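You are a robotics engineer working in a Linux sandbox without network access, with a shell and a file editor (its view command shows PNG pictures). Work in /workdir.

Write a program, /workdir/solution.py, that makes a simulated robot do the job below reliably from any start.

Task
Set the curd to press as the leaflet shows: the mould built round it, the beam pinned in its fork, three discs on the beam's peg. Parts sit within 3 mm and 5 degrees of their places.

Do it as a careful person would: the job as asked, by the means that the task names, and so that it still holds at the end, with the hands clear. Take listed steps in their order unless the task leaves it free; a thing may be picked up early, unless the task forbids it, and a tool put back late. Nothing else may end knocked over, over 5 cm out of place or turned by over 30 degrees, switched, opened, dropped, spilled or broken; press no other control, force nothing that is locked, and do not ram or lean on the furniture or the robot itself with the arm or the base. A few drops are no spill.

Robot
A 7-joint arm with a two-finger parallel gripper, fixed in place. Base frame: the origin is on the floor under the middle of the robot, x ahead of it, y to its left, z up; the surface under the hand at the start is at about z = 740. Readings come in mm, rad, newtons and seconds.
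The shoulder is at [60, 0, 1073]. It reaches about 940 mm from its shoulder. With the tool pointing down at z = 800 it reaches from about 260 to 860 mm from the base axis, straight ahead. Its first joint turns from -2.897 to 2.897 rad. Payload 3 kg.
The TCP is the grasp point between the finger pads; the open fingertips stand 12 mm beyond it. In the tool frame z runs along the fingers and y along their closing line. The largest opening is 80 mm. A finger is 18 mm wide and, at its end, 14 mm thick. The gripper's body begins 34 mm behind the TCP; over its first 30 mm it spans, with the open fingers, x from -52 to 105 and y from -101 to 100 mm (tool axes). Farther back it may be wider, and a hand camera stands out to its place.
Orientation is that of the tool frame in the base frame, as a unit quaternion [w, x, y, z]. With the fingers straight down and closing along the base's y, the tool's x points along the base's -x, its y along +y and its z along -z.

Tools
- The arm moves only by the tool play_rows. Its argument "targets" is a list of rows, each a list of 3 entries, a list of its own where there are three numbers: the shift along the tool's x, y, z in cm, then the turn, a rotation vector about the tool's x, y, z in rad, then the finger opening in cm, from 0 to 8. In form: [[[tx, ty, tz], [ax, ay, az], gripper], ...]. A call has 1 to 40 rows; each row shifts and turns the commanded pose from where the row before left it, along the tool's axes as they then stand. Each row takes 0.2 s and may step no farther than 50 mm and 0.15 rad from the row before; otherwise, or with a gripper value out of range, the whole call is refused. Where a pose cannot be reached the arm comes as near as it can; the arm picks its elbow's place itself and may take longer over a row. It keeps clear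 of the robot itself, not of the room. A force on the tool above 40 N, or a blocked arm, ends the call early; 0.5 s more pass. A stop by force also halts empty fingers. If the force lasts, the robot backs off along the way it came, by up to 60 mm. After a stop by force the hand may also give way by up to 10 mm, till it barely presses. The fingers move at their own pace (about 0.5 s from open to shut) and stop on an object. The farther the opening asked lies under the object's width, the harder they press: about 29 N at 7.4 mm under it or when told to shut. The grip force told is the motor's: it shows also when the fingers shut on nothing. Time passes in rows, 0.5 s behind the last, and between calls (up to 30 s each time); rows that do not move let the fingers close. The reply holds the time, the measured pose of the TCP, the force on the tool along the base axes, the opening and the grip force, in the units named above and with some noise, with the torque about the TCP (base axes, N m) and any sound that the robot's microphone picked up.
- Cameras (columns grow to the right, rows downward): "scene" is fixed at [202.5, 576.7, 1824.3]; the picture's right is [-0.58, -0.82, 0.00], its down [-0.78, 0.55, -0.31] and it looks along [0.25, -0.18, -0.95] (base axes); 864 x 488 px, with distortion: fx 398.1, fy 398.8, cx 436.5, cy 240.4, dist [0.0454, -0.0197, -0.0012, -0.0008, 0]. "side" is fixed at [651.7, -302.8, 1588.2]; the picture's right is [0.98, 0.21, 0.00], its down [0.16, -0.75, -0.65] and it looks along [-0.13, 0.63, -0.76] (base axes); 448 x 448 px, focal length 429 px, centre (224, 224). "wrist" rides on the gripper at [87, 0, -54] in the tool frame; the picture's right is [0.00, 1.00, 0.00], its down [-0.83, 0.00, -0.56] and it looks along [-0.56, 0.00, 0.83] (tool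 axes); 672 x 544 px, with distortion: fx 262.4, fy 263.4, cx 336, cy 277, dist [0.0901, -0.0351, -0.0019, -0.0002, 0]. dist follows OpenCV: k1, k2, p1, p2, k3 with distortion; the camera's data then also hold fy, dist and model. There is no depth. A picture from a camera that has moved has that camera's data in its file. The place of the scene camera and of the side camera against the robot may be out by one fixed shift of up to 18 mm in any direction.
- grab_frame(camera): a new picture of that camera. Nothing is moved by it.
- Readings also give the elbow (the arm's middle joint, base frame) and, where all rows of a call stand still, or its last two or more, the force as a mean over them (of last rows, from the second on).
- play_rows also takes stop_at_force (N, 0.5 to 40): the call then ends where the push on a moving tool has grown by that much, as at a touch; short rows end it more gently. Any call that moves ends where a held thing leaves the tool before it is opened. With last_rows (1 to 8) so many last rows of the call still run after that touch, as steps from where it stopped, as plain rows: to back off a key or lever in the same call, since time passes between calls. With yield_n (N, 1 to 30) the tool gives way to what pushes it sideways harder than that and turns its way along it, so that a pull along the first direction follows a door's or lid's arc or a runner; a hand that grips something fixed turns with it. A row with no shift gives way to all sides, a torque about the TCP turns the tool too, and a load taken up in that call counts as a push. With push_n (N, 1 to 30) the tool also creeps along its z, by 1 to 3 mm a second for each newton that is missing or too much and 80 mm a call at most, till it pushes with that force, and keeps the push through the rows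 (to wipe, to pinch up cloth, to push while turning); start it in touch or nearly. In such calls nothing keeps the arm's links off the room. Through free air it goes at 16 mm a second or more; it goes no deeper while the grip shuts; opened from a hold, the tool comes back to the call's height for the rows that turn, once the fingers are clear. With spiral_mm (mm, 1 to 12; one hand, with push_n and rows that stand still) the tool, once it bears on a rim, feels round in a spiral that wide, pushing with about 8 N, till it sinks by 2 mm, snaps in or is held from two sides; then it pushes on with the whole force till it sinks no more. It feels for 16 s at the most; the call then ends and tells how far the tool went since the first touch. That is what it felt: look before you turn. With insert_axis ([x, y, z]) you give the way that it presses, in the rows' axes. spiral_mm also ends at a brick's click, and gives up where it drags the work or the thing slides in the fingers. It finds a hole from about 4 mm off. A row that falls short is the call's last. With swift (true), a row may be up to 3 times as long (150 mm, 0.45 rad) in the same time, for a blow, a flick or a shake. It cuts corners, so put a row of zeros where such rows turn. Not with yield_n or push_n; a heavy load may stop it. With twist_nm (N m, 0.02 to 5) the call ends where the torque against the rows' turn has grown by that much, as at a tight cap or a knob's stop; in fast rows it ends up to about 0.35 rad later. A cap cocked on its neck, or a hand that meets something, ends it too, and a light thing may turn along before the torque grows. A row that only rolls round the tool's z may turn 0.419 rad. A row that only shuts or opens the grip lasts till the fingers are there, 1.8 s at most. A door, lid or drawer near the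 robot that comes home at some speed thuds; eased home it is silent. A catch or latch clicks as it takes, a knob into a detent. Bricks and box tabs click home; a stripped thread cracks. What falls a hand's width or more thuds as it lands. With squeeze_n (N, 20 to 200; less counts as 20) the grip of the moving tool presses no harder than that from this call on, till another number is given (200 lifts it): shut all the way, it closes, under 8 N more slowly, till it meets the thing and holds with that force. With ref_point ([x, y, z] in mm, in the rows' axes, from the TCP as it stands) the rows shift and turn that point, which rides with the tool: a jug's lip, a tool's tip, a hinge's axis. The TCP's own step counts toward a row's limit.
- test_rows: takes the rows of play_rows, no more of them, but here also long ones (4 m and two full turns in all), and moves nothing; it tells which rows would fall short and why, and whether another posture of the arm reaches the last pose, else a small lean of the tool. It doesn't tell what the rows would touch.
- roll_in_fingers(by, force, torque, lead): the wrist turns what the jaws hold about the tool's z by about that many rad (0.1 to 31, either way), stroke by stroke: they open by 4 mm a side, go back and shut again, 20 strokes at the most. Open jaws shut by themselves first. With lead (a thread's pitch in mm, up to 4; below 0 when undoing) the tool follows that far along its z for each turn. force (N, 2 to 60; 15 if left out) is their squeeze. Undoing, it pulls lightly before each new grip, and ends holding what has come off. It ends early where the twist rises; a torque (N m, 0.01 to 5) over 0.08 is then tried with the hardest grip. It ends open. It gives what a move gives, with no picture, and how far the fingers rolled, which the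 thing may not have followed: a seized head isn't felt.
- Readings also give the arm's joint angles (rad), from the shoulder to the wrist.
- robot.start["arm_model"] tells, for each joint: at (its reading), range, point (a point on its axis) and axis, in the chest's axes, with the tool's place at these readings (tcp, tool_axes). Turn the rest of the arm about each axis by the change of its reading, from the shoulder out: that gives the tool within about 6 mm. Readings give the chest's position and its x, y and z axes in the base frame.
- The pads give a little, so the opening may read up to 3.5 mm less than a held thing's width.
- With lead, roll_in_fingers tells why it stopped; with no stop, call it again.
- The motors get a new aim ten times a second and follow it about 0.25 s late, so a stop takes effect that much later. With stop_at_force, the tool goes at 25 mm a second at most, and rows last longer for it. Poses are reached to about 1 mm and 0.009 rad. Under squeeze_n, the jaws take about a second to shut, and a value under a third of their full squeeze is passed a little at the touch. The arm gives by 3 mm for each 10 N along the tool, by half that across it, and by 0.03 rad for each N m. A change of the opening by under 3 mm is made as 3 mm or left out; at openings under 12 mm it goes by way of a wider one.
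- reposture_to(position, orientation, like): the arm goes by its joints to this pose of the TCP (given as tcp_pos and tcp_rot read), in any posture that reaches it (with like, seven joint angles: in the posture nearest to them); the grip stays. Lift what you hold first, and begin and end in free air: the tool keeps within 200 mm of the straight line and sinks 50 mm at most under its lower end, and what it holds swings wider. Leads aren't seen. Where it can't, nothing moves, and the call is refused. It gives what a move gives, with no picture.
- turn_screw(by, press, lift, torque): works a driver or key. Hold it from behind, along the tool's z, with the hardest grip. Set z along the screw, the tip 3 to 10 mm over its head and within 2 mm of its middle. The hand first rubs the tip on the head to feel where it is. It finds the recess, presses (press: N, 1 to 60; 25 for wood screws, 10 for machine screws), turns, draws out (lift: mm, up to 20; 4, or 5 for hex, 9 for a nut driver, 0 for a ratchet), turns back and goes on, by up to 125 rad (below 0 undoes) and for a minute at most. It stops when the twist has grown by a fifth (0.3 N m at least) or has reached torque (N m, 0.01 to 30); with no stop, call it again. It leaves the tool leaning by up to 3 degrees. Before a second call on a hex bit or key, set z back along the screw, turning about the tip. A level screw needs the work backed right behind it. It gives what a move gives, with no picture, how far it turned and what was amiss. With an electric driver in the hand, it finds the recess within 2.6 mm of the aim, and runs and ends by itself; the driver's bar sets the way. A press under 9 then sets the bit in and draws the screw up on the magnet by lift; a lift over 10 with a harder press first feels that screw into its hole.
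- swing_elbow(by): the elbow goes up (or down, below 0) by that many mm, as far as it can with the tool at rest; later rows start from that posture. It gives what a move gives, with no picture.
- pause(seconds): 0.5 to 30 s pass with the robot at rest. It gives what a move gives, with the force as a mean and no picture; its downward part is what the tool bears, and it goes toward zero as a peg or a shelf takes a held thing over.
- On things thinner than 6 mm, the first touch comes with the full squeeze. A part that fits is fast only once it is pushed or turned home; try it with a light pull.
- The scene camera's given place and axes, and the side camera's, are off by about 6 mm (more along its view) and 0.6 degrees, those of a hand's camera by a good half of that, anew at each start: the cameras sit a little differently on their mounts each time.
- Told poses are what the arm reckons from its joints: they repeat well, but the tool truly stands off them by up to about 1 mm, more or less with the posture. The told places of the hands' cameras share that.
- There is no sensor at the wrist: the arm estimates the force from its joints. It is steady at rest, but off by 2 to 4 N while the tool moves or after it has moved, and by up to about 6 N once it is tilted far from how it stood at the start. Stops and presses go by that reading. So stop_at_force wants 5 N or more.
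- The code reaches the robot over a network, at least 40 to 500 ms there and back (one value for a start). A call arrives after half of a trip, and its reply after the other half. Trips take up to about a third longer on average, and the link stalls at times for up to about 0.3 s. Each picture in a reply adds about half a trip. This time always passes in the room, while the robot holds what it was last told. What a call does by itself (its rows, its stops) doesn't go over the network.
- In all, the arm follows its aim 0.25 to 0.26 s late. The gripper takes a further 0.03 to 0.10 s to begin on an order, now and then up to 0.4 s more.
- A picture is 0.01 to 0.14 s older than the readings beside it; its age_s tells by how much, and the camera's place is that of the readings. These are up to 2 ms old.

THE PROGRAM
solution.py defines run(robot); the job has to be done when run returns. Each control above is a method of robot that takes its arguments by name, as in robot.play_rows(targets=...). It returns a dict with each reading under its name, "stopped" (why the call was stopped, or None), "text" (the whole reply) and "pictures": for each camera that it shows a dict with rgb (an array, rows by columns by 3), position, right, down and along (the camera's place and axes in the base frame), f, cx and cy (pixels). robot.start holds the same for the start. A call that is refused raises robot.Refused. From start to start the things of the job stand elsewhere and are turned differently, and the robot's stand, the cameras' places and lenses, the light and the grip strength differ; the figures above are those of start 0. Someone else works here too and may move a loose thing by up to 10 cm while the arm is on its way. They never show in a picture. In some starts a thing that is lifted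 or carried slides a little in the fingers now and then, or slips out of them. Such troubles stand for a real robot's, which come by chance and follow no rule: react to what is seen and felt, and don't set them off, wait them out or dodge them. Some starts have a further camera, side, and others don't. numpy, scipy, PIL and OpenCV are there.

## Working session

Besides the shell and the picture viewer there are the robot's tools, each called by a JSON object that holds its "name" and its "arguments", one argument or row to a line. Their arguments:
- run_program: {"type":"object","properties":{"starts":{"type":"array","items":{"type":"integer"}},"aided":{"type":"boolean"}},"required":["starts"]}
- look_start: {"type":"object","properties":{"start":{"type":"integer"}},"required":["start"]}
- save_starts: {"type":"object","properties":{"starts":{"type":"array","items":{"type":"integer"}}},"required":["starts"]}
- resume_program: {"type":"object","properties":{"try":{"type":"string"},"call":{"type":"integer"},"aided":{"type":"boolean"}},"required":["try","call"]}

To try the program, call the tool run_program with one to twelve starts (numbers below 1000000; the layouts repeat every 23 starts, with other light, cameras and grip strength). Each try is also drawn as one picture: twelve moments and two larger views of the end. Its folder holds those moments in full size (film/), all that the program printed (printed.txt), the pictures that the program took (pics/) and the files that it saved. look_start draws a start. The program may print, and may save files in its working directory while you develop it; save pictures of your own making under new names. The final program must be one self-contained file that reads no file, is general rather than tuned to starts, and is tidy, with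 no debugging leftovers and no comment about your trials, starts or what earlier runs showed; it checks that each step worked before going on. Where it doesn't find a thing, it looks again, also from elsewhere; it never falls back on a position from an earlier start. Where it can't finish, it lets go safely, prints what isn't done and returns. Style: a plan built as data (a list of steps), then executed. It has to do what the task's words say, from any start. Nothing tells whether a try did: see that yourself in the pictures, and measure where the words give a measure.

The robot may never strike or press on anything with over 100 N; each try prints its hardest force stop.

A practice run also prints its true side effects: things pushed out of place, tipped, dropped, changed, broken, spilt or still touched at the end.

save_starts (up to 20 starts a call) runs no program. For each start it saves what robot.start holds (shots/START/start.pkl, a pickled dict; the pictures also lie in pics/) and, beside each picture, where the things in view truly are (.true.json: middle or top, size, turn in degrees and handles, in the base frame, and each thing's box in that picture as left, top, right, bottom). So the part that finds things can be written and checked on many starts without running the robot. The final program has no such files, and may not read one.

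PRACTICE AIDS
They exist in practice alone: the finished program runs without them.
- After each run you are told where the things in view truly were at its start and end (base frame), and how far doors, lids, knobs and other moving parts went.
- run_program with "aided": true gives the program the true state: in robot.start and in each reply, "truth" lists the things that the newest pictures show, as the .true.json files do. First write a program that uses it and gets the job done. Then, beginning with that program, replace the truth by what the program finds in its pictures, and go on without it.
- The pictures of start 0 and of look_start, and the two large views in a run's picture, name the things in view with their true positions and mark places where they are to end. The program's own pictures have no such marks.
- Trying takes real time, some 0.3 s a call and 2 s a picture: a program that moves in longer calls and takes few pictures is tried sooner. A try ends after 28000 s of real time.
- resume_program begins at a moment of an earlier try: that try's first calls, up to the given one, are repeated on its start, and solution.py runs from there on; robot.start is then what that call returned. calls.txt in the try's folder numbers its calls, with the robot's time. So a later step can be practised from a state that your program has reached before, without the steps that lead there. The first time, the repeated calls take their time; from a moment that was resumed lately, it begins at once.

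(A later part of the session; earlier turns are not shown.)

View /workdir/v/a.png

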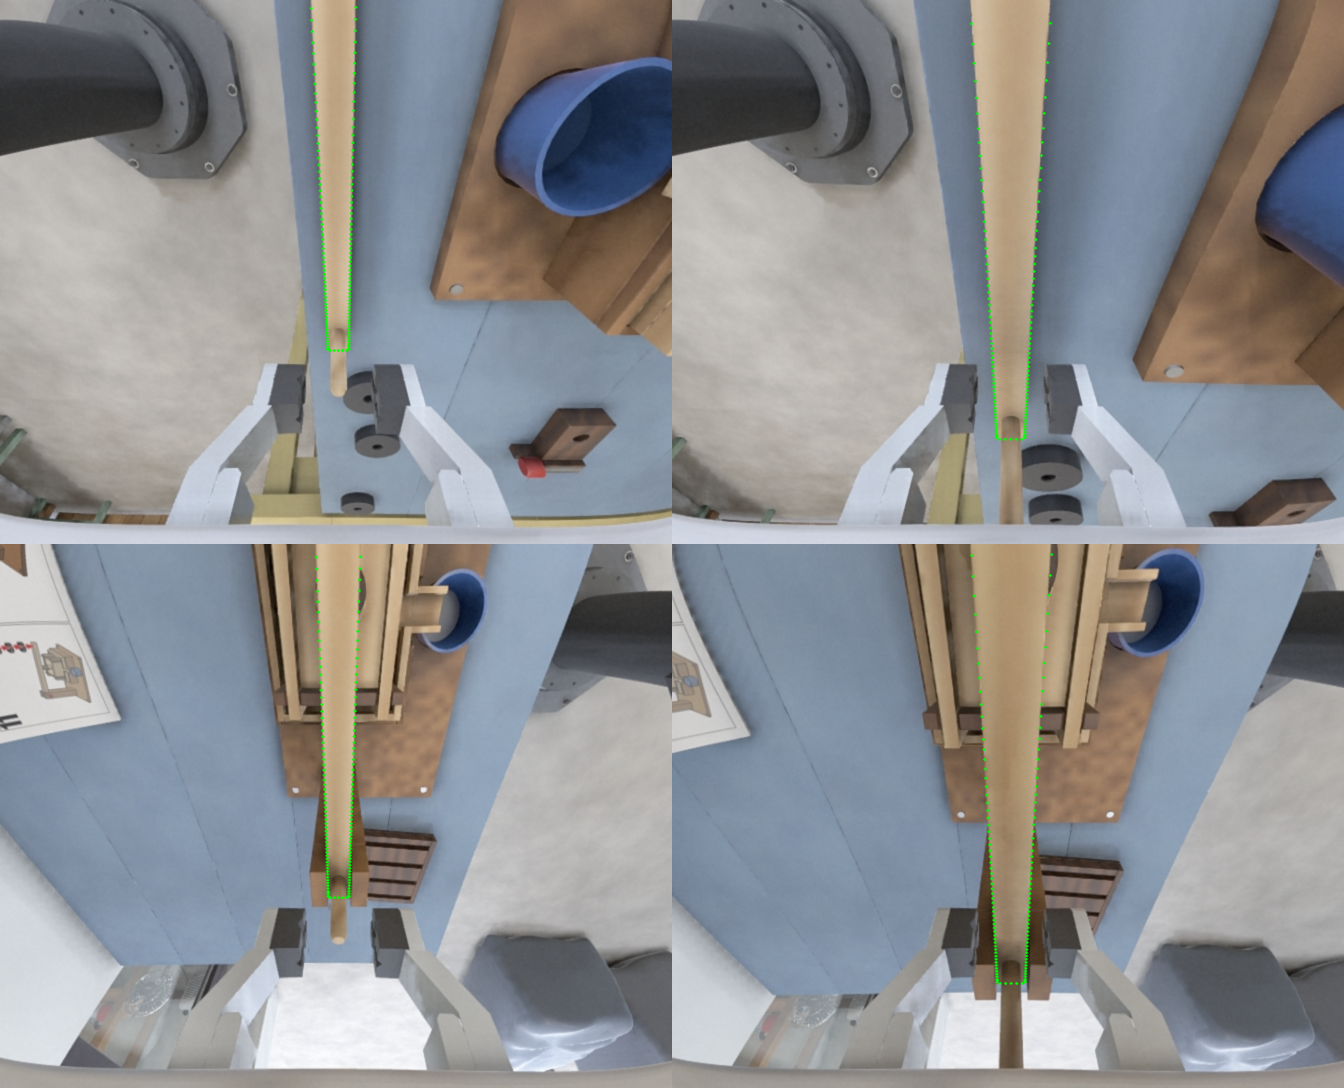

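```bash
cd /workdir; wc -l src/*.py; cat src/a_geo.py src/b_parts.py
```

```text
   237 src/a_geo.py
   123 src/b_parts.py
   271 src/c_view.py
   276 src/d_find.py
   181 src/e_arm.py
   252 src/f_plan.py
   218 src/g_room.py
   499 src/h_job.py
  2057 total
from contextlib import suppress
from itertools import dropwhile, islice, product

import cv2
import numpy as np
from scipy.spatial import cKDTree
from scipy.spatial.transform import Rotation

# ---------------------------------------------------------------- poses (4 x 4 matrices, mm and rad)

X, Y, UP = np.eye(3)


def unit(v):
    v = np.asarray(v, float)
    return v / np.maximum(np.linalg.norm(v, axis=-1, keepdims=True), 1e-12)


def wrap(angle, period=2 * np.pi):
    return (angle + period / 2) % period - period / 2


def frame(pos=(0, 0, 0), rot=(0, 0, 0)):
    """Pose from a position and a rotation vector or matrix."""
    T = np.eye(4)
    rot = np.asarray(rot, float)
    T[:3, :3] = rot if rot.ndim == 2 else cv2.Rodrigues(rot)[0]
    T[:3, 3] = pos
    return T


def flat(x, y, z, yaw=0.0):
    return frame((x, y, z), (0, 0, yaw))


def inv(T):
    return frame(-T[:3, :3].T @ T[:3, 3], T[:3, :3].T)


def apply(T, points):
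    return np.asarray(points, float) @ T[:3, :3].T + T[:3, 3]


def rotvec(R):
    return Rotation.from_matrix(R[:3, :3]).as_rotvec()


def yaw_of(T):
    return np.arctan2(T[1, 0] - T[0, 1], T[0, 0] + T[1, 1])


def shifted(T, by):
    return frame(T[:3, 3] + by, T[:3, :3])


def raised(T, dz):
    return shifted(T, (0, 0, dz))


def nudged(T, step):
    """T moved by step[:3] and turned about its own origin by step[3:], both in the outer axes."""
    return frame(T[:3, 3] + step[:3], frame(rot=step[3:])[:3, :3] @ T[:3, :3])


def offset(T, ref):
    """The step by which ref has to be nudged to become T."""
    return np.r_[T[:3, 3] - ref[:3, 3], rotvec(T[:3, :3] @ ref[:3, :3].T)]


# ---------------------------------------------------------------- shapes


class Round:
    """A cylinder or cone from `foot` along a coordinate axis."""

    def __init__(self, foot, length, radius, top_radius=None, axis=2):
        self.foot, self.length = np.array(foot, float), length
        self.radii = (radius, radius if top_radius is None else top_radius)
        self.axis, self.u, self.v = np.roll(np.eye(3), -axis, 0)

    def depth(self, P):
        """Signed distance, below zero inside."""
        d = P - self.foot
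        h = d @ self.axis
        radius = np.interp(h, (0, self.length), self.radii)
        return outside(np.stack([np.hypot(d @ self.u, d @ self.v) - radius,
                                 np.abs(h - self.length / 2) - self.length / 2], -1))

    def rims(self):
        """Points, tangents and two cross directions of both end circles."""
        for h, radius in zip((0, self.length), self.radii):
            a = np.linspace(0, 2 * np.pi, int(np.clip(round(radius / 2) * 6, 24, 72)), endpoint=False)
            out = np.outer(np.cos(a), self.u) + np.outer(np.sin(a), self.v)
            yield self.foot + h * self.axis + radius * out, np.cross(self.axis, out), out, self.axis + 0 * out

    def outline(self, eye):
        """Points and tangents of the two side lines seen from `eye`."""
        d = eye - self.foot
        radius, slope = self.radii[0], (self.radii[1] - self.radii[0]) / self.length
        ratio = (radius + slope * (d @ self.axis)) / max(np.hypot(d @ self.u, d @ self.v), 1e-6)
        h = np.linspace(0.1, 0.9, int(self.length / 2.5) + 2) * self.length
        for side in (-1, 1) if abs(ratio) < 1 else ():
            a = np.arctan2(d @ self.v, d @ self.u) + side * np.arccos(ratio)
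            out = np.cos(a) * self.u + np.sin(a) * self.v
            line = self.axis + slope * out
            yield self.foot + radius * out + np.outer(h, line), unit(line) + 0 * h[:, None]

    def entry(self, eye, rays, shrink):
        """Where each ray enters and leaves, in ray lengths."""
        e = eye - self.foot
        eu, ev, eh = e @ self.u, e @ self.v, e @ self.axis
        du, dv, dh = rays @ self.u, rays @ self.v, rays @ self.axis + 1e-9
        a, b = du * du + dv * dv + 1e-9, eu * du + ev * dv
        disc = b * b - a * (eu * eu + ev * ev - (min(self.radii) - shrink) ** 2)
        root = np.sqrt(np.maximum(disc, 0))
        h0, h1 = (shrink - eh) / dh, (self.length - shrink - eh) / dh
        return (np.maximum((-b - root) / a, np.minimum(h0, h1)),
                np.where(disc > 0, np.minimum((root - b) / a, np.maximum(h0, h1)), -np.inf))


def outside(q):
    return np.linalg.norm(np.maximum(q, 0), axis=-1) + np.minimum(q.max(-1), 0)


class Shape:
    """Boxes (x0, x1, y0, y1, z0, z1) and rounds, less round holes."""

    def __init__(self, boxes=(), rounds=(), holes=(), spacing=3.0):
        spans = np.sort(np.array(boxes, float).reshape(-1, 3, 2), 2)
        self.lo, self.hi = spans[:, :, 0], spans[:, :, 1]
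        self.rounds, self.holes, self.spacing = list(rounds), list(holes), spacing
        lines = list(self.lines())
        P, tangent, u, v = (np.vstack(part) for part in zip(*lines))
        line = np.concatenate([np.full(len(found[0]), i) for i, found in enumerate(lines)])
        filled = sum(self.depth(P + 0.2 * (a * u + b * v)) < 0 for a in (-1, 1) for b in (-1, 1))
        sharp = filled % 2 == 1
        self.points, self.tangents, self.line = P[sharp], tangent[sharp], line[sharp]
        self.convex = filled[sharp] == 1
        self.bounds = np.array([P.min(0), P.max(0)])
        self.centre = self.bounds.mean(0)
        self.radius = np.linalg.norm(P - self.centre, axis=1).max()

    def lines(self):
        for lo, hi in zip(self.lo, self.hi):
            for k in range(3):
                along, u, v = np.roll(np.eye(3), -k, 0)
                n = max(2, int(round((hi[k] - lo[k]) / self.spacing)))
                steps = (np.arange(n)[:, None] + 0.5) / n * along
                for corner in (0 * u, u, v, u + v):
                    yield lo + (steps + corner) * (hi - lo), along + 0 * steps, u + 0 * steps, v + 0 * steps
        for piece in self.rounds + self.holes:
            yield from piece.rims()

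    def depth(self, P, solid=False):
        """Signed distance of points from the surface, below zero inside; `solid` fills the holes."""
        d = np.full(len(P), np.inf)
        if len(self.lo):
            d = outside(np.abs(P[:, None] - (self.lo + self.hi) / 2) - (self.hi - self.lo) / 2).min(1)
        for piece in self.rounds:
            d = np.minimum(d, piece.depth(P))
        for hole in () if solid else self.holes:
            d = np.maximum(d, -hole.depth(P))
        return d

    def edges(self, eye):
        """Points, tangents, line numbers and convexity of all creases and of the outlines seen from `eye`."""
        parts = [(self.points, self.tangents, self.line, self.convex)]
        for piece in self.rounds:
            for P, tangent in piece.outline(eye):
                parts.append((P, tangent, np.full(len(P), 1000 + len(parts)), np.ones(len(P), bool)))
        return [np.concatenate(part) for part in zip(*parts)]

    def hit(self, eye, rays, shrink=0.0):
        """How many ray lengths from `eye` each ray meets the shape; inf where it misses."""
        first = np.full(len(rays), np.inf)
        aim = self.centre - eye
        near = np.flatnonzero((unit(rays) @ aim) ** 2 > aim @ aim - self.radius ** 2)
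        rays, spans = rays[near], []
        for lo, hi in zip(self.lo + shrink, self.hi - shrink):
            a, b = (lo - eye)[:, None] / (rays.T + 1e-9), (hi - eye)[:, None] / (rays.T + 1e-9)
            spans.append((np.minimum(a, b).max(0), np.maximum(a, b).min(0)))
        spans += [piece.entry(eye, rays, shrink) for piece in self.rounds]
        for enter, leave in spans:
            first[near] = np.minimum(first[near], np.where((enter < leave) & (enter > 0), enter, np.inf))
        return first


class Cushion(Shape):
    """A box with rounded edges, which shows nothing but its outline."""

    def __init__(self, box, rounding):
        super().__init__([box])
        inward = np.tile((rounding, -rounding), 3)
        self.rounding, self.core, self.body = rounding, Shape([box + inward]), Shape([box + 0.3 * inward])

    def edges(self, eye):
        core = self.core
        out = unit(np.cross(core.tangents, core.points - eye))
        P = core.points + self.rounding * out * np.sign((out * (core.points - core.centre)).sum(1))[:, None]
        on_outline = core.depth(P) > 0.999 * self.rounding
        return P[on_outline], core.tangents[on_outline], core.line[on_outline], core.convex[on_outline]

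    def hit(self, eye, rays, shrink=0.0):
        return self.body.hit(eye, rays, shrink)


class Group:
    """Several shapes that keep their places to each other, in the frame `pose`."""

    def __init__(self, bodies, pose):
        self.parts = [(shape, inv(pose) @ T) for shape, T in bodies]

    def edges(self, eye):
        found = []
        for i, (shape, T) in enumerate(self.parts):
            P, tangents, line, convex = shape.edges(apply(inv(T), eye))
            found.append((apply(T, P), tangents @ T[:3, :3].T, line + 2000 * i, convex))
        return [np.concatenate(part) for part in zip(*found)]

    def hit(self, eye, rays, shrink=0.0):
        return np.min([shape.hit(apply(inv(T), eye), rays @ T[:3, :3], shrink) for shape, T in self.parts], 0)


def gap(shape, pose, other, other_pose, far):
    """The least distance between two shapes, below zero if they overlap; at most `far`."""
    apart = pose[:3, :3] @ shape.centre + pose[:3, 3] - other_pose[:3, :3] @ other.centre - other_pose[:3, 3]
    if apart @ apart > (shape.radius + other.radius + far) ** 2:
        return far
    T = inv(other_pose) @ pose
    for a, b, into in ((shape, other, T), (other, shape, inv(T))):
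        P = apply(into, a.points)
        P = P[((P > b.bounds[0] - far) & (P < b.bounds[1] + far)).all(1)]
        if len(P):
            far = min(far, b.depth(P, solid=True).min())
    return far


# ---------------------------------------------------------------- the kit
# The press's frame has its origin on the table under the middle of the plinth, x from the post toward
# the discs and y away from the beaker. A part's frame is turned as the part lies in the finished press.


def both(box, axis):
    """A box and its mirror image."""
    mirror = list(box)
    mirror[2 * axis], mirror[2 * axis + 1] = -box[2 * axis + 1], -box[2 * axis]
    return [box, tuple(mirror)]


class Kind:
    """A sort of thing. It looks the same after 1 / `symmetry` of a turn (None: any); `patch` has its colour."""

    def __init__(self, name, shape, colour, symmetry=1, patch=None):
        self.name, self.shape, self.colour, self.patch = name, shape, colour, patch or shape
        self.round, self.symmetry = symmetry is None, symmetry or 1
        low, high = self.patch.bounds
        P = np.random.default_rng(0).uniform(low, high, (4000, 3))
        self.core = P[self.patch.depth(P, solid=True) < -1][:150]


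TABLE_Z = 740.0
PLINTH_Z, RECESS_Y, RECESS_Z = 56.0, -93.6, 6.0
HINGE = np.array([-160.2, 0, 184.3])
FORK_HALF, FORK_TOP = 20.3, 203.0
GROOVE_X, GROOVE_Z, FLOOR_Z, SLOT_Y = 49.0, 5.5, 12.4, 32.0
CURD_H, LID_H, SPIGOT_H, PEG_H, DISC_H = 44.0, 30.0, 12.5, 42.3, 12.0
BEAM_H, BEAM_HOLE, BEAM_PEG_X, BEAM_PEG_H = 21.8, np.array([-145.0, 0, 11.5]), 140.0, 45.5
PIN_SHANK = 45.0
RACK_SLOTS, RACK_FLOOR = (-57, -19, 19, 57), 6.0
CRADLE, REST_HOLE = flat(30, -23.3, 22), np.array([-25.0, 0, 18.0])

PRESS = Kind("press", Shape(
    [(-189.8, 100, -125, 70, 0, 13.8), (-81.8, 81.8, -61.8, 61.8, 13.8, PLINTH_Z),
     *both((76, 81.8, -61.8, 61.8, PLINTH_Z, 62.4), 0), (-76, 76, 56, 61.8, PLINTH_Z, 62.4),
     *both((20.5, 76, -61.8, -56, PLINTH_Z, 62.4), 0), (-178, -142.3, -FORK_HALF, FORK_HALF, 13.8, 172.5),
     *both((-178, -142.3, 8.7, FORK_HALF, 172.5, FORK_TOP), 1)],
    [Round((x, y, 13.8), 0.6, 3.8) for x in (-178, 90) for y in (-113, 58)],
    [Round((0, RECESS_Y, RECESS_Z), 13.8 - RECESS_Z, 23.7),
     Round(HINGE - (0, FORK_HALF, 0), 2 * FORK_HALF, 4.2, axis=1)], spacing=4.0), "wood")
BEAKER = Kind("beaker", Shape([], [Round((0, 0, 0), 44, 21.8, 26)], [Round((0, 0, 3), 41, 19.8, 23.5)]), "blue", None)
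DRAIN = Kind("drain board", Shape(
    [(-75, 75, -55, 55, 0, GROOVE_Z), (-44.6, 44.6, -45.4, 45.4, GROOVE_Z, FLOOR_Z),
     *both((53.4, 69, -45.4, 45.4, GROOVE_Z, FLOOR_Z), 0), *both((-69, 69, 45.4, 49, GROOVE_Z, FLOOR_Z), 1),
     *both((69, 75, -55, 55, GROOVE_Z, 24.2), 0),
     (-69, 69, 49, 55, GROOVE_Z, 24.2), *both((9, 69, -55, -49, GROOVE_Z, 24.2), 0),
     (-9, 9, -55, -49, GROOVE_Z, FLOOR_Z), (-9, 9, -77.8, -55, 4, 10.4),
     *both((9, 13, -77.8, -55, 4, 18.3), 0)]), "pine")
SHORT = Kind("short board", Shape(
    [(-45, 45, -4, 4, 0, 35.8), (-27.45, 27.45, -4, 4, 35.8, 66.2), *both((36.55, 45, -4, 4, 35.8, 66.2), 0)],
    spacing=2.0), "brown", 2)
LONG = Kind("long board", Shape(
    [(-63, 63, -4, 4, 30, 59.3), (-44.5, 44.5, -4, 4, 0, 30), *both((53.5, 63, -4, 4, 0, 30), 0)],
    spacing=2.0), "pine", 2)
CURD = Kind("curd", Cushion((-41.9, 41.9, -25, 25, 0.2, 43.3), 5.6), "cloth", 2)
LID = Kind("pressing board", Shape([(-44, 44, -27, 27, 0, 12)], [Round((0, 0, 12), LID_H - 12, 14)],
                                   [Round((0, 0, 16), LID_H - 16, 7.2)]), "pine", 2)
PEG = Kind("pressing peg", Shape([], [Round((0, 0, 0), SPIGOT_H, 5.8),
                                      Round((0, 0, SPIGOT_H), PEG_H - SPIGOT_H, 10.8)]), "brown", None)
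BEAM = Kind("beam", Shape([(-160, 160, -8, 8, 0, BEAM_H)],
                          [Round((BEAM_PEG_X, 0, BEAM_H), BEAM_PEG_H - 4, 5),
                           Round((BEAM_PEG_X, 0, BEAM_H + BEAM_PEG_H - 4), 4, 4.9, 3.6)],
                          [Round(BEAM_HOLE - (0, 8, 0), 16, 4.3, axis=1)]), "pine")
KNOB = [Round((0, -19.2, 0), 2.2, 7.8, 9.5, axis=1), Round((0, -17, 0), 15.9, 9.5, axis=1)]
PIN = Kind("hinge pin", Shape([], [*KNOB, Round((0, -1.1, 0), PIN_SHANK - 1.9, 3.7, axis=1),
                                   Round((0, PIN_SHANK - 3, 0), 3, 3.6, 2.0, axis=1)]), "red", patch=Shape([], KNOB))
DISC = Kind("disc", Shape([], [Round((0, 0, 0), DISC_H, 25.9)], [Round((0, 0, 0), DISC_H, 6)]), "iron", None)
RACK = Kind("board rack", Shape(
    [(-72, 72, -71.4, 71.4, 0, RACK_FLOOR), *both((64.3, 72, -71.4, 71.4, RACK_FLOOR, 19.3), 0),
     (-64.3, 64.3, -14.1, 14.1, RACK_FLOOR, 19.3), *both((-64.3, 64.3, 23.9, 52.1, RACK_FLOOR, 19.3), 1),
     *both((-64.3, 64.3, 61.9, 71.4, RACK_FLOOR, 19.3), 1)], spacing=4.0), "wood", 2)
REST = Kind("pin rest", Shape(
    [(-50, 50, -22, 22, 0, 17.8), (21.2, 25.1, -22, 22, 17.8, 23.7), (34.9, 38.8, -22, 22, 17.8, 23.7),
     (25.3, 34.7, -43.7, -22, 0, 12.7)], [], [Round(REST_HOLE - (0, 0, 13), 12.8, 8)]), "brown")
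LEAFLET = Kind("leaflet", Shape([(-211, 211, 0, 3, 0, 300)], spacing=10.0), "paper")
LEAFLET_LEAN = frame((0, 0, 3), (-0.52, 0, 0))
CONTENTS = {RACK: [(kind, flat(0, y, RACK_FLOOR)) for kind, y in zip((SHORT, SHORT, LONG, LONG), RACK_SLOTS)],
            REST: [(PIN, CRADLE)]}


def lowest(shape, pose):
    return (shape.points @ pose[2, :3]).min() + pose[2, 3]


def lying(kind, *turns):
    """The kind's poses on a level surface at height 0 when it is turned by each of the rotation vectors (degrees)."""
    return [raised(T, -lowest(kind.shape, T)) for T in (frame(rot=np.radians(turn)) for turn in turns)]


# How each part can come to rest. From each of these ways, one turn in the hand leads to the one before it.
UPRIGHT = np.eye(4)
LIES = {
    BEAKER: [UPRIGHT, *lying(BEAKER, (0, 84.5, 0), (0, 180, 0))],
    DRAIN: [UPRIGHT],
    SHORT: [UPRIGHT, *lying(SHORT, (0, 90, 0), (90, 0, 0))],
    LONG: [UPRIGHT, *lying(LONG, (0, 90, 0), (90, 0, 0))],
    CURD: [UPRIGHT, *lying(CURD, (0, 90, 0), (90, 0, 0))],
    LID: [UPRIGHT, *lying(LID, (0, 90, 0), (0, 180, 0))],
    PEG: [UPRIGHT, *lying(PEG, (0, 90, 0), (0, 180, 0))],
    BEAM: [UPRIGHT],
    PIN: lying(PIN, (-7.6, 0, 0), (90, 0, 0)),
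    DISC: [UPRIGHT, *lying(DISC, (0, 90, 0))],
}


class Body:
    """A thing in the room with its believed pose. `built` is the step that has brought it to its `goal`,
    `holder` the thing that it stands in, and `parked` tells that it has been put aside."""

    def __init__(self, kind, pose, built=None, holder=None):
        self.kind, self.shape, self.pose, self.goal = kind, kind.shape, pose, pose
        self.built, self.holder, self.parked = built, holder, False

    def __iter__(self):
        return iter((self.shape, self.pose))

    @property
    def middle(self):
        return apply(self.pose, self.shape.centre)
```

```bash
cd /workdir; cat src/c_view.py
```

```text
# ---------------------------------------------------------------- pictures and model fits

CAMERA = frame((87, 0, -54), Rotation.from_matrix(
    [[0, -0.8267, -0.5627], [1, 0, 0], [0, -0.5627, 0.8267]]).as_matrix())
FINGER = Shape([(-9.5, 9.5, 0, 14.5, -8, 12), (-10.5, 10.5, 1, 20, -20, -8), (-11.5, 11.5, 1, 27, -35, -20)],
               spacing=4.0)
FINGER_MASK = Shape([(-10.7, 10.7, -1.5, 15.5, -10, 12.8), (-12, 12, 0, 22, -24, -6), (-13.5, 13.5, 0, 31, -40, -19)])
PALM = Shape([(-19, 19, -102, 102, -48, -34), (-24, 24, -102, 102, -70, -48), (-29, 29, -102, 102, -104, -70),
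              (-40, 40, -90, 90, -150, -104), (-52, -19, -16.5, 16.5, -84, -45), (73, 110, -13, 13, -86, -48),
              (29, 73, -7, 7, -104, -68)], spacing=7.0)
PALM_MASK = Shape([(-19, 19.5, -103, 103, -100, -33)])
HALF_TURN = flat(0, 0, 0, np.pi)
EDGE_FLOOR = 0.02

# Each colour as ranges of warmth (log red over blue), greenness and log brightness, relative to the table's.
ANY = (-9, 9)
COLOURS = {
    "table": ((-0.2, 0.16), (-0.06, 0.06), ANY),
    "blue": ((-9, -0.22), ANY, ANY),
    "wood": ((0.48, 9), (-0.15, 0.115), ANY),
    "pine": ((0.56, 9), (0.022, 0.115), ANY),
    "brown": ((0.42, 9), (-0.15, 0.02), (-9, 0.1)),
    "cloth": ((0.3, 0.62), (0.022, 0.1), (-0.75, 9)),
    "iron": ((0.15, 0.42), (-0.045, 0.03), (-9, -0.22)),
    "red": ((0.5, 9), (-9, -0.19), ANY),
    "paper": ((0.2, 0.55), (-0.04, 0.04), (-0.3, 9)),
}
COLOUR_BLUR = (0.08, 0.02, 0.15)


def hand_bodies(tool, width, palm=PALM, finger=FINGER):
    return [(palm, tool)] + [(finger, tool @ side @ flat(0, width / 2, 0)) for side in (np.eye(4), HALF_TURN)]


def table_colour(views):
    """Log colour of the table: the bluest large area of the pictures."""
    logs = np.log(np.vstack([view.rgb[::6, ::6].reshape(-1, 3) for view in views]) + 8)
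    blueness = logs[:, 2] - logs[:, 0]
    return np.median(logs[np.abs(blueness - np.percentile(blueness, 90)) < 0.08], axis=0)


def told_pose(picture):
    axes = np.array([picture[k] for k in ("right", "down", "along")], float).T
    return frame(picture["position"], Rotation.from_matrix(axes).as_matrix())


class View:
    """One picture with its camera. `mount` is the camera's true pose in the frame it is told to have,
    and `bias` is how far its told place is from where the arm's readings put it."""

    def __init__(self, picture, width=None, mount=None, table=None, bias=(0, 0, 0)):
        self.rgb = cv2.GaussianBlur(np.asarray(picture["rgb"], np.float32), (0, 0), 0.6)
        self.told = shifted(told_pose(picture), np.negative(bias))
        self.focal = np.array([picture["f"], picture.get("fy", picture["f"])], float)
        self.middle = np.array([picture["cx"], picture["cy"]], float) - 0.5
        self.dist = np.array(picture.get("dist", np.zeros(5)), float)
        self.size = np.array(self.rgb.shape[1::-1])
        self.width, self.tool = width, self.told @ inv(CAMERA)
        self.hand = [] if width is None else hand_bodies(self.tool, width, PALM_MASK, FINGER_MASK)
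        self.table, self.maps = table, {}
        self.set_mount(np.eye(4) if mount is None else mount)

    def set_mount(self, mount):
        self.pose = self.told @ mount
        self.eye = self.pose[:3, 3]

    def correct(self, skew):
        """Move the camera and the hand from where they were told to be to where they are."""
        self.pose, self.tool = skew @ self.pose, skew @ self.tool
        self.eye, self.hand = self.pose[:3, 3], [(shape, skew @ T) for shape, T in self.hand]

    def project(self, P):
        """Pixels of points; points behind or far beside the camera land far outside the picture."""
        local = (P - self.eye) @ self.pose[:3, :3]
        xy = local[..., :2] / np.maximum(local[..., 2:], 1e-3)
        x, y = xy[..., 0], xy[..., 1]
        r2 = np.minimum(x * x + y * y, 3.0)
        k1, k2, p1, p2, k3 = self.dist
        gain = 1 + r2 * (k1 + r2 * (k2 + r2 * k3))
        x, y = np.clip(x, -9, 9), np.clip(y, -9, 9)
        bent = np.stack([x * gain + 2 * p1 * x * y + p2 * (r2 + 2 * x * x),
                         y * gain + 2 * p2 * x * y + p1 * (r2 + 2 * y * y)], -1)
        return bent * self.focal + self.middle

    def rays(self, pixels):
        norm = (np.asarray(pixels, float).reshape(-1, 1, 2) - self.middle) / self.focal
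        xy = cv2.undistortPoints(norm, np.eye(3), self.dist).reshape(-1, 2)
        return np.c_[xy, np.ones(len(xy))] @ self.pose[:3, :3].T

    def inside(self, pixels, margin=4):
        return ((pixels > margin) & (pixels < self.size - 1 - margin)).all(-1)

    def sample(self, pixels, image=None):
        """Interpolated values at an array of pixels."""
        image = self.rgb if image is None else image
        count = pixels[..., 0].size
        grid = np.zeros((-(-max(count, 1) // 1024) * 1024, 2), np.float32)
        grid[:count] = pixels.reshape(-1, 2)
        values = cv2.remap(image, grid.reshape(-1, 1024, 2), None, cv2.INTER_LINEAR, borderMode=cv2.BORDER_REPLICATE)
        return values.reshape(len(grid), -1)[:count].reshape(pixels.shape[:-1] + image.shape[2:])

    def colour(self, name):
        """How well each pixel has the named colour, from 0 to 1."""
        if name not in self.maps:
            red, green, blue = cv2.split(np.log(cv2.GaussianBlur(self.rgb, (0, 0), 0.8) + 8) - np.float32(self.table))
            fit = np.ones_like(red)
            features = (red - blue, green - (red + blue) / 2, (red + green + blue) / 3)
            for value, (low, high), blur in zip(features, COLOURS[name], COLOUR_BLUR):
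                fit *= np.clip(np.minimum(value - low, high - value) / blur + 0.5, 0, 1)
            self.maps[name] = fit
        return self.maps[name]

    def cover(self, bodies):
        """For each pixel, the height at which it shows one of the bodies or the hand; 0 where it shows none."""
        grid = np.mgrid[1:self.size[0]:3, 1:self.size[1]:3].T
        rays, length = self.rays(grid), np.full(grid[..., 0].size, np.inf)
        for shape, T in list(bodies) + self.hand:
            length = np.minimum(length, shape.hit(apply(inv(T), self.eye), rays @ T[:3, :3], -1.5))
        heights = np.where(np.isfinite(length), self.eye[2] + np.minimum(length, 1e4) * rays[:, 2], 0)
        return cv2.resize(np.float32(heights).reshape(grid.shape[:2]), tuple(self.size), interpolation=cv2.INTER_NEAREST)

    def sees(self, P, bodies):
        """Which points lie in the picture with none of the bodies, nor the hand, before them."""
        free = self.inside(self.project(P))
        for shape, T in list(bodies) + self.hand:
            ahead = np.flatnonzero(free)
            back = inv(T)
            free[ahead] = shape.hit(apply(back, self.eye), (P[ahead] - self.eye) @ T[:3, :3], 0.25) > 1
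        return free

    def normals(self, P, tangents):
        """Pixels of edge points and the unit normals of the edges there."""
        pixels = self.project(P)
        along = unit(self.project(P + 0.1 * tangents) - pixels)
        return pixels, np.stack([-along[..., 1], along[..., 0]], -1)

    def contrast(self, pixels, normals, line, reach):
        """Edge strength across each point at half-pixel steps, pooled with its neighbours on the line."""
        steps = np.arange(-2 * reach - 2, 2 * reach + 3) / 2
        across = pixels[:, None] + steps[:, None] * normals[:, None]
        along = (normals[:, ::-1] * (1, -1))[:, None]
        profile = sum(self.sample(across + k * along) for k in (-1.2, 0, 1.2)) / 3
        slope = profile[:, 2:] - profile[:, :-2]
        pooled, count = slope.copy(), np.ones(len(slope))
        joined = np.flatnonzero((line[1:] == line[:-1]) & (np.linalg.norm(np.diff(pixels, axis=0), axis=1) < 16))
        for a, b in ((joined, joined + 1), (joined + 1, joined)):
            pooled[a] += slope[b]
            count[a] += 1
        level = profile.mean((1, 2)) + 40
        return steps[1:-1], np.linalg.norm(pooled, axis=2) / (count * level)[:, None]

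    def find_edges(self, pixels, normals, line, reach):
        """Offset (px) to the most likely picture edge along each normal, and a weight for it."""
        steps, strength = self.contrast(pixels, normals, line, reach)
        left, mid, right = strength[:, :-2], strength[:, 1:-1], strength[:, 2:]
        trust = np.clip(mid / EDGE_FLOOR - 1, 0, None)
        trust = np.where((mid >= left) & (mid > right), trust / (trust + 2), 0)
        best = (trust * np.exp(-0.5 * (steps[1:-1] / (0.6 * reach)) ** 2)).argmax(1)
        a, b, c, trust = (values[np.arange(len(best)), best] for values in (left, mid, right, trust))
        return steps[1:-1][best] + np.clip(0.25 * (a - c) / np.minimum(a - 2 * b + c, -1e-9), -0.25, 0.25), trust

    def find_shift(self, pixels, normals, line, reach):
        """Offsets and weights for the one shift of all points that puts the most of them on picture edges."""
        steps, strength = self.contrast(pixels, normals, line, 1.5 * reach)
        offsets = (np.indices((2 * reach + 1,) * 2).reshape(2, -1).T - reach) @ normals.T
        trust = np.minimum(strength / (3 * EDGE_FLOOR), 1)[np.arange(len(line)), np.searchsorted(steps, offsets - 0.25)]
        return offsets[trust.sum(1).argmax()], trust[trust.sum(1).argmax()]


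class Still(View):
    """The newest of some views with only the edges that stand still in all: those of the hand and of what it holds."""

    def __init__(self, views):
        vars(self).update(vars(views[-1]), views=views)

    def contrast(self, *where):
        steps, strengths = zip(*(view.contrast(*where) for view in self.views))
        return steps[0], np.min(strengths, 0)


ON_TABLE = (20, 20, 0.3, 0.002, 0.002, 0.3)
EDGE_WEIGHT = 0.2  # Neighbouring edge points err together, so each counts for less.


def visible_edges(view, shape, pose, others):
    """The shape's edge points (in its own frame) that the view shows, with tangents, lines and weights."""
    P, tangents, line, convex = shape.edges(apply(inv(pose), view.eye))
    world = apply(pose, P)
    seen = view.sees(world, [(shape, pose), *others])
    across = 1 - (unit(world - view.eye) * (tangents @ pose[:3, :3].T)).sum(1) ** 2
    seen &= across > 0.06
    return P[seen], tangents[seen], line[seen], np.where(convex, 1.0, 0.25)[seen] * np.minimum(1.5 * across[seen], 1)


def edge_terms(view, pose, edges, reach):
    """Places of the edge points, their misfits (px), weights, and the misfits' change per mm of shift."""
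    P, tangents, line, weight = edges
    P = apply(pose, P)
    pixels, normals = view.normals(P, tangents @ pose[:3, :3].T)
    misfit, trust = (view.find_shift if reach > 10 else view.find_edges)(pixels, normals, line, reach)
    slope = ((view.project(P[:, None] + 0.05 * np.eye(3)) - pixels[:, None]) * normals[:, None]).sum(2) / 0.05
    return P, misfit, EDGE_WEIGHT * weight * trust / (1 + (misfit / (0.45 * reach)) ** 2) ** 2, slope


def refine(shape, start, views, others, spread=ON_TABLE, reaches=(6, 4, 3, 2, 2), axes=None, prior=None):
    """Fit a shape's edges to the pictures. `spread` is how far the pose may be from the prior, along `axes`."""
    turn = np.kron(np.eye(2), np.eye(3) if axes is None else axes[:3, :3])
    stiffness = turn @ np.diag(1 / np.square(spread)) @ turn.T
    pose, prior, edges = start, start if prior is None else prior, []
    for i, reach in enumerate(reaches):
        if i in (0, len(reaches) - 2):
            edges = [visible_edges(view, shape, pose, others) for view in views]
        H, g = stiffness.copy(), -stiffness @ offset(pose, prior)
        for view, seen in zip(views, edges):
            if len(seen[0]) > 3:
                P, misfit, weight, slope = edge_terms(view, pose, seen, reach)
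                J = np.c_[slope, np.cross(P - pose[:3, 3], slope)]
                H += J.T @ (J * weight[:, None])
                g += J.T @ (weight * misfit)
        pose = nudged(pose, np.linalg.solve(H, g))
    return pose


def support(shape, pose, views, others, slack=1.0, upright=1.0):
    """The share of the shape's visible edges that the pictures confirm, and how many points were visible.
    Edges that run up the picture count `upright` times as much as those across it."""
    found = total = 0.0
    for view in views:
        P, tangents, line, weight = visible_edges(view, shape, pose, others)
        if len(P) > 3:
            pixels, normals = view.normals(apply(pose, P), tangents @ pose[:3, :3].T)
            misfit, trust = view.find_edges(pixels, normals, line, int(slack) + 1)
            weight = weight * (upright + (1 - upright) * np.abs(normals[:, 1]))
            found += (weight * np.minimum(2 * trust, 1) * (np.abs(misfit) < slack)).sum()
            total += weight.sum()
    return found / max(total, 1), total


def colour_share(kind, pose, views, others):
    """The share of a thing's visible surface that has its colour, and how many points were visible."""
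    shares = []
    for view in views:
        eye, rays = apply(inv(pose), view.eye), kind.core - apply(inv(pose), view.eye)
        surface = apply(pose, eye + rays * np.minimum(kind.patch.hit(eye, rays), 1)[:, None])
        surface = surface[view.sees(surface, [(kind.shape, pose), *others])]
        shares.extend(view.sample(view.project(surface), view.colour(kind.colour)))
    return (np.mean(shares) if shares else 0.0), len(shares)


def calibrate(shape, pose, views, others, mount):
    """Fit a fixed shape's pose together with the way the hand camera sits on its mount."""
    stiffness = np.diag(1 / np.square((20, 20, 0.15, 0.001, 0.001, 0.3, 3, 3, 3, 0.01, 0.01, 0.01)))
    prior = flat(*pose[:2, 3], TABLE_Z, yaw_of(pose))
    for reach in (20, 20, 14, 6, 5, 4, 3, 3, 2, 2, 2):
        H, g = stiffness.copy(), -stiffness @ np.r_[offset(pose, prior), offset(mount, np.eye(4))]
        for view in views:
            view.set_mount(mount)
            seen = visible_edges(view, shape, pose, others)
            if len(seen[0]) > 3:
                P, misfit, weight, slope = edge_terms(view, pose, seen, reach)
                local = slope @ view.pose[:3, :3]
                J = np.c_[slope, np.cross(P - pose[:3, 3], slope), -local, -np.cross(apply(inv(view.pose), P), local)]
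                H += J.T @ (J * weight[:, None])
                g += J.T @ (weight * misfit)
        step = np.linalg.solve(H, g)
        pose, mount = nudged(pose, step[:6]), mount @ frame(step[6:9], step[9:])
    for view in views:
        view.set_mount(mount)
    return pose, mount
```

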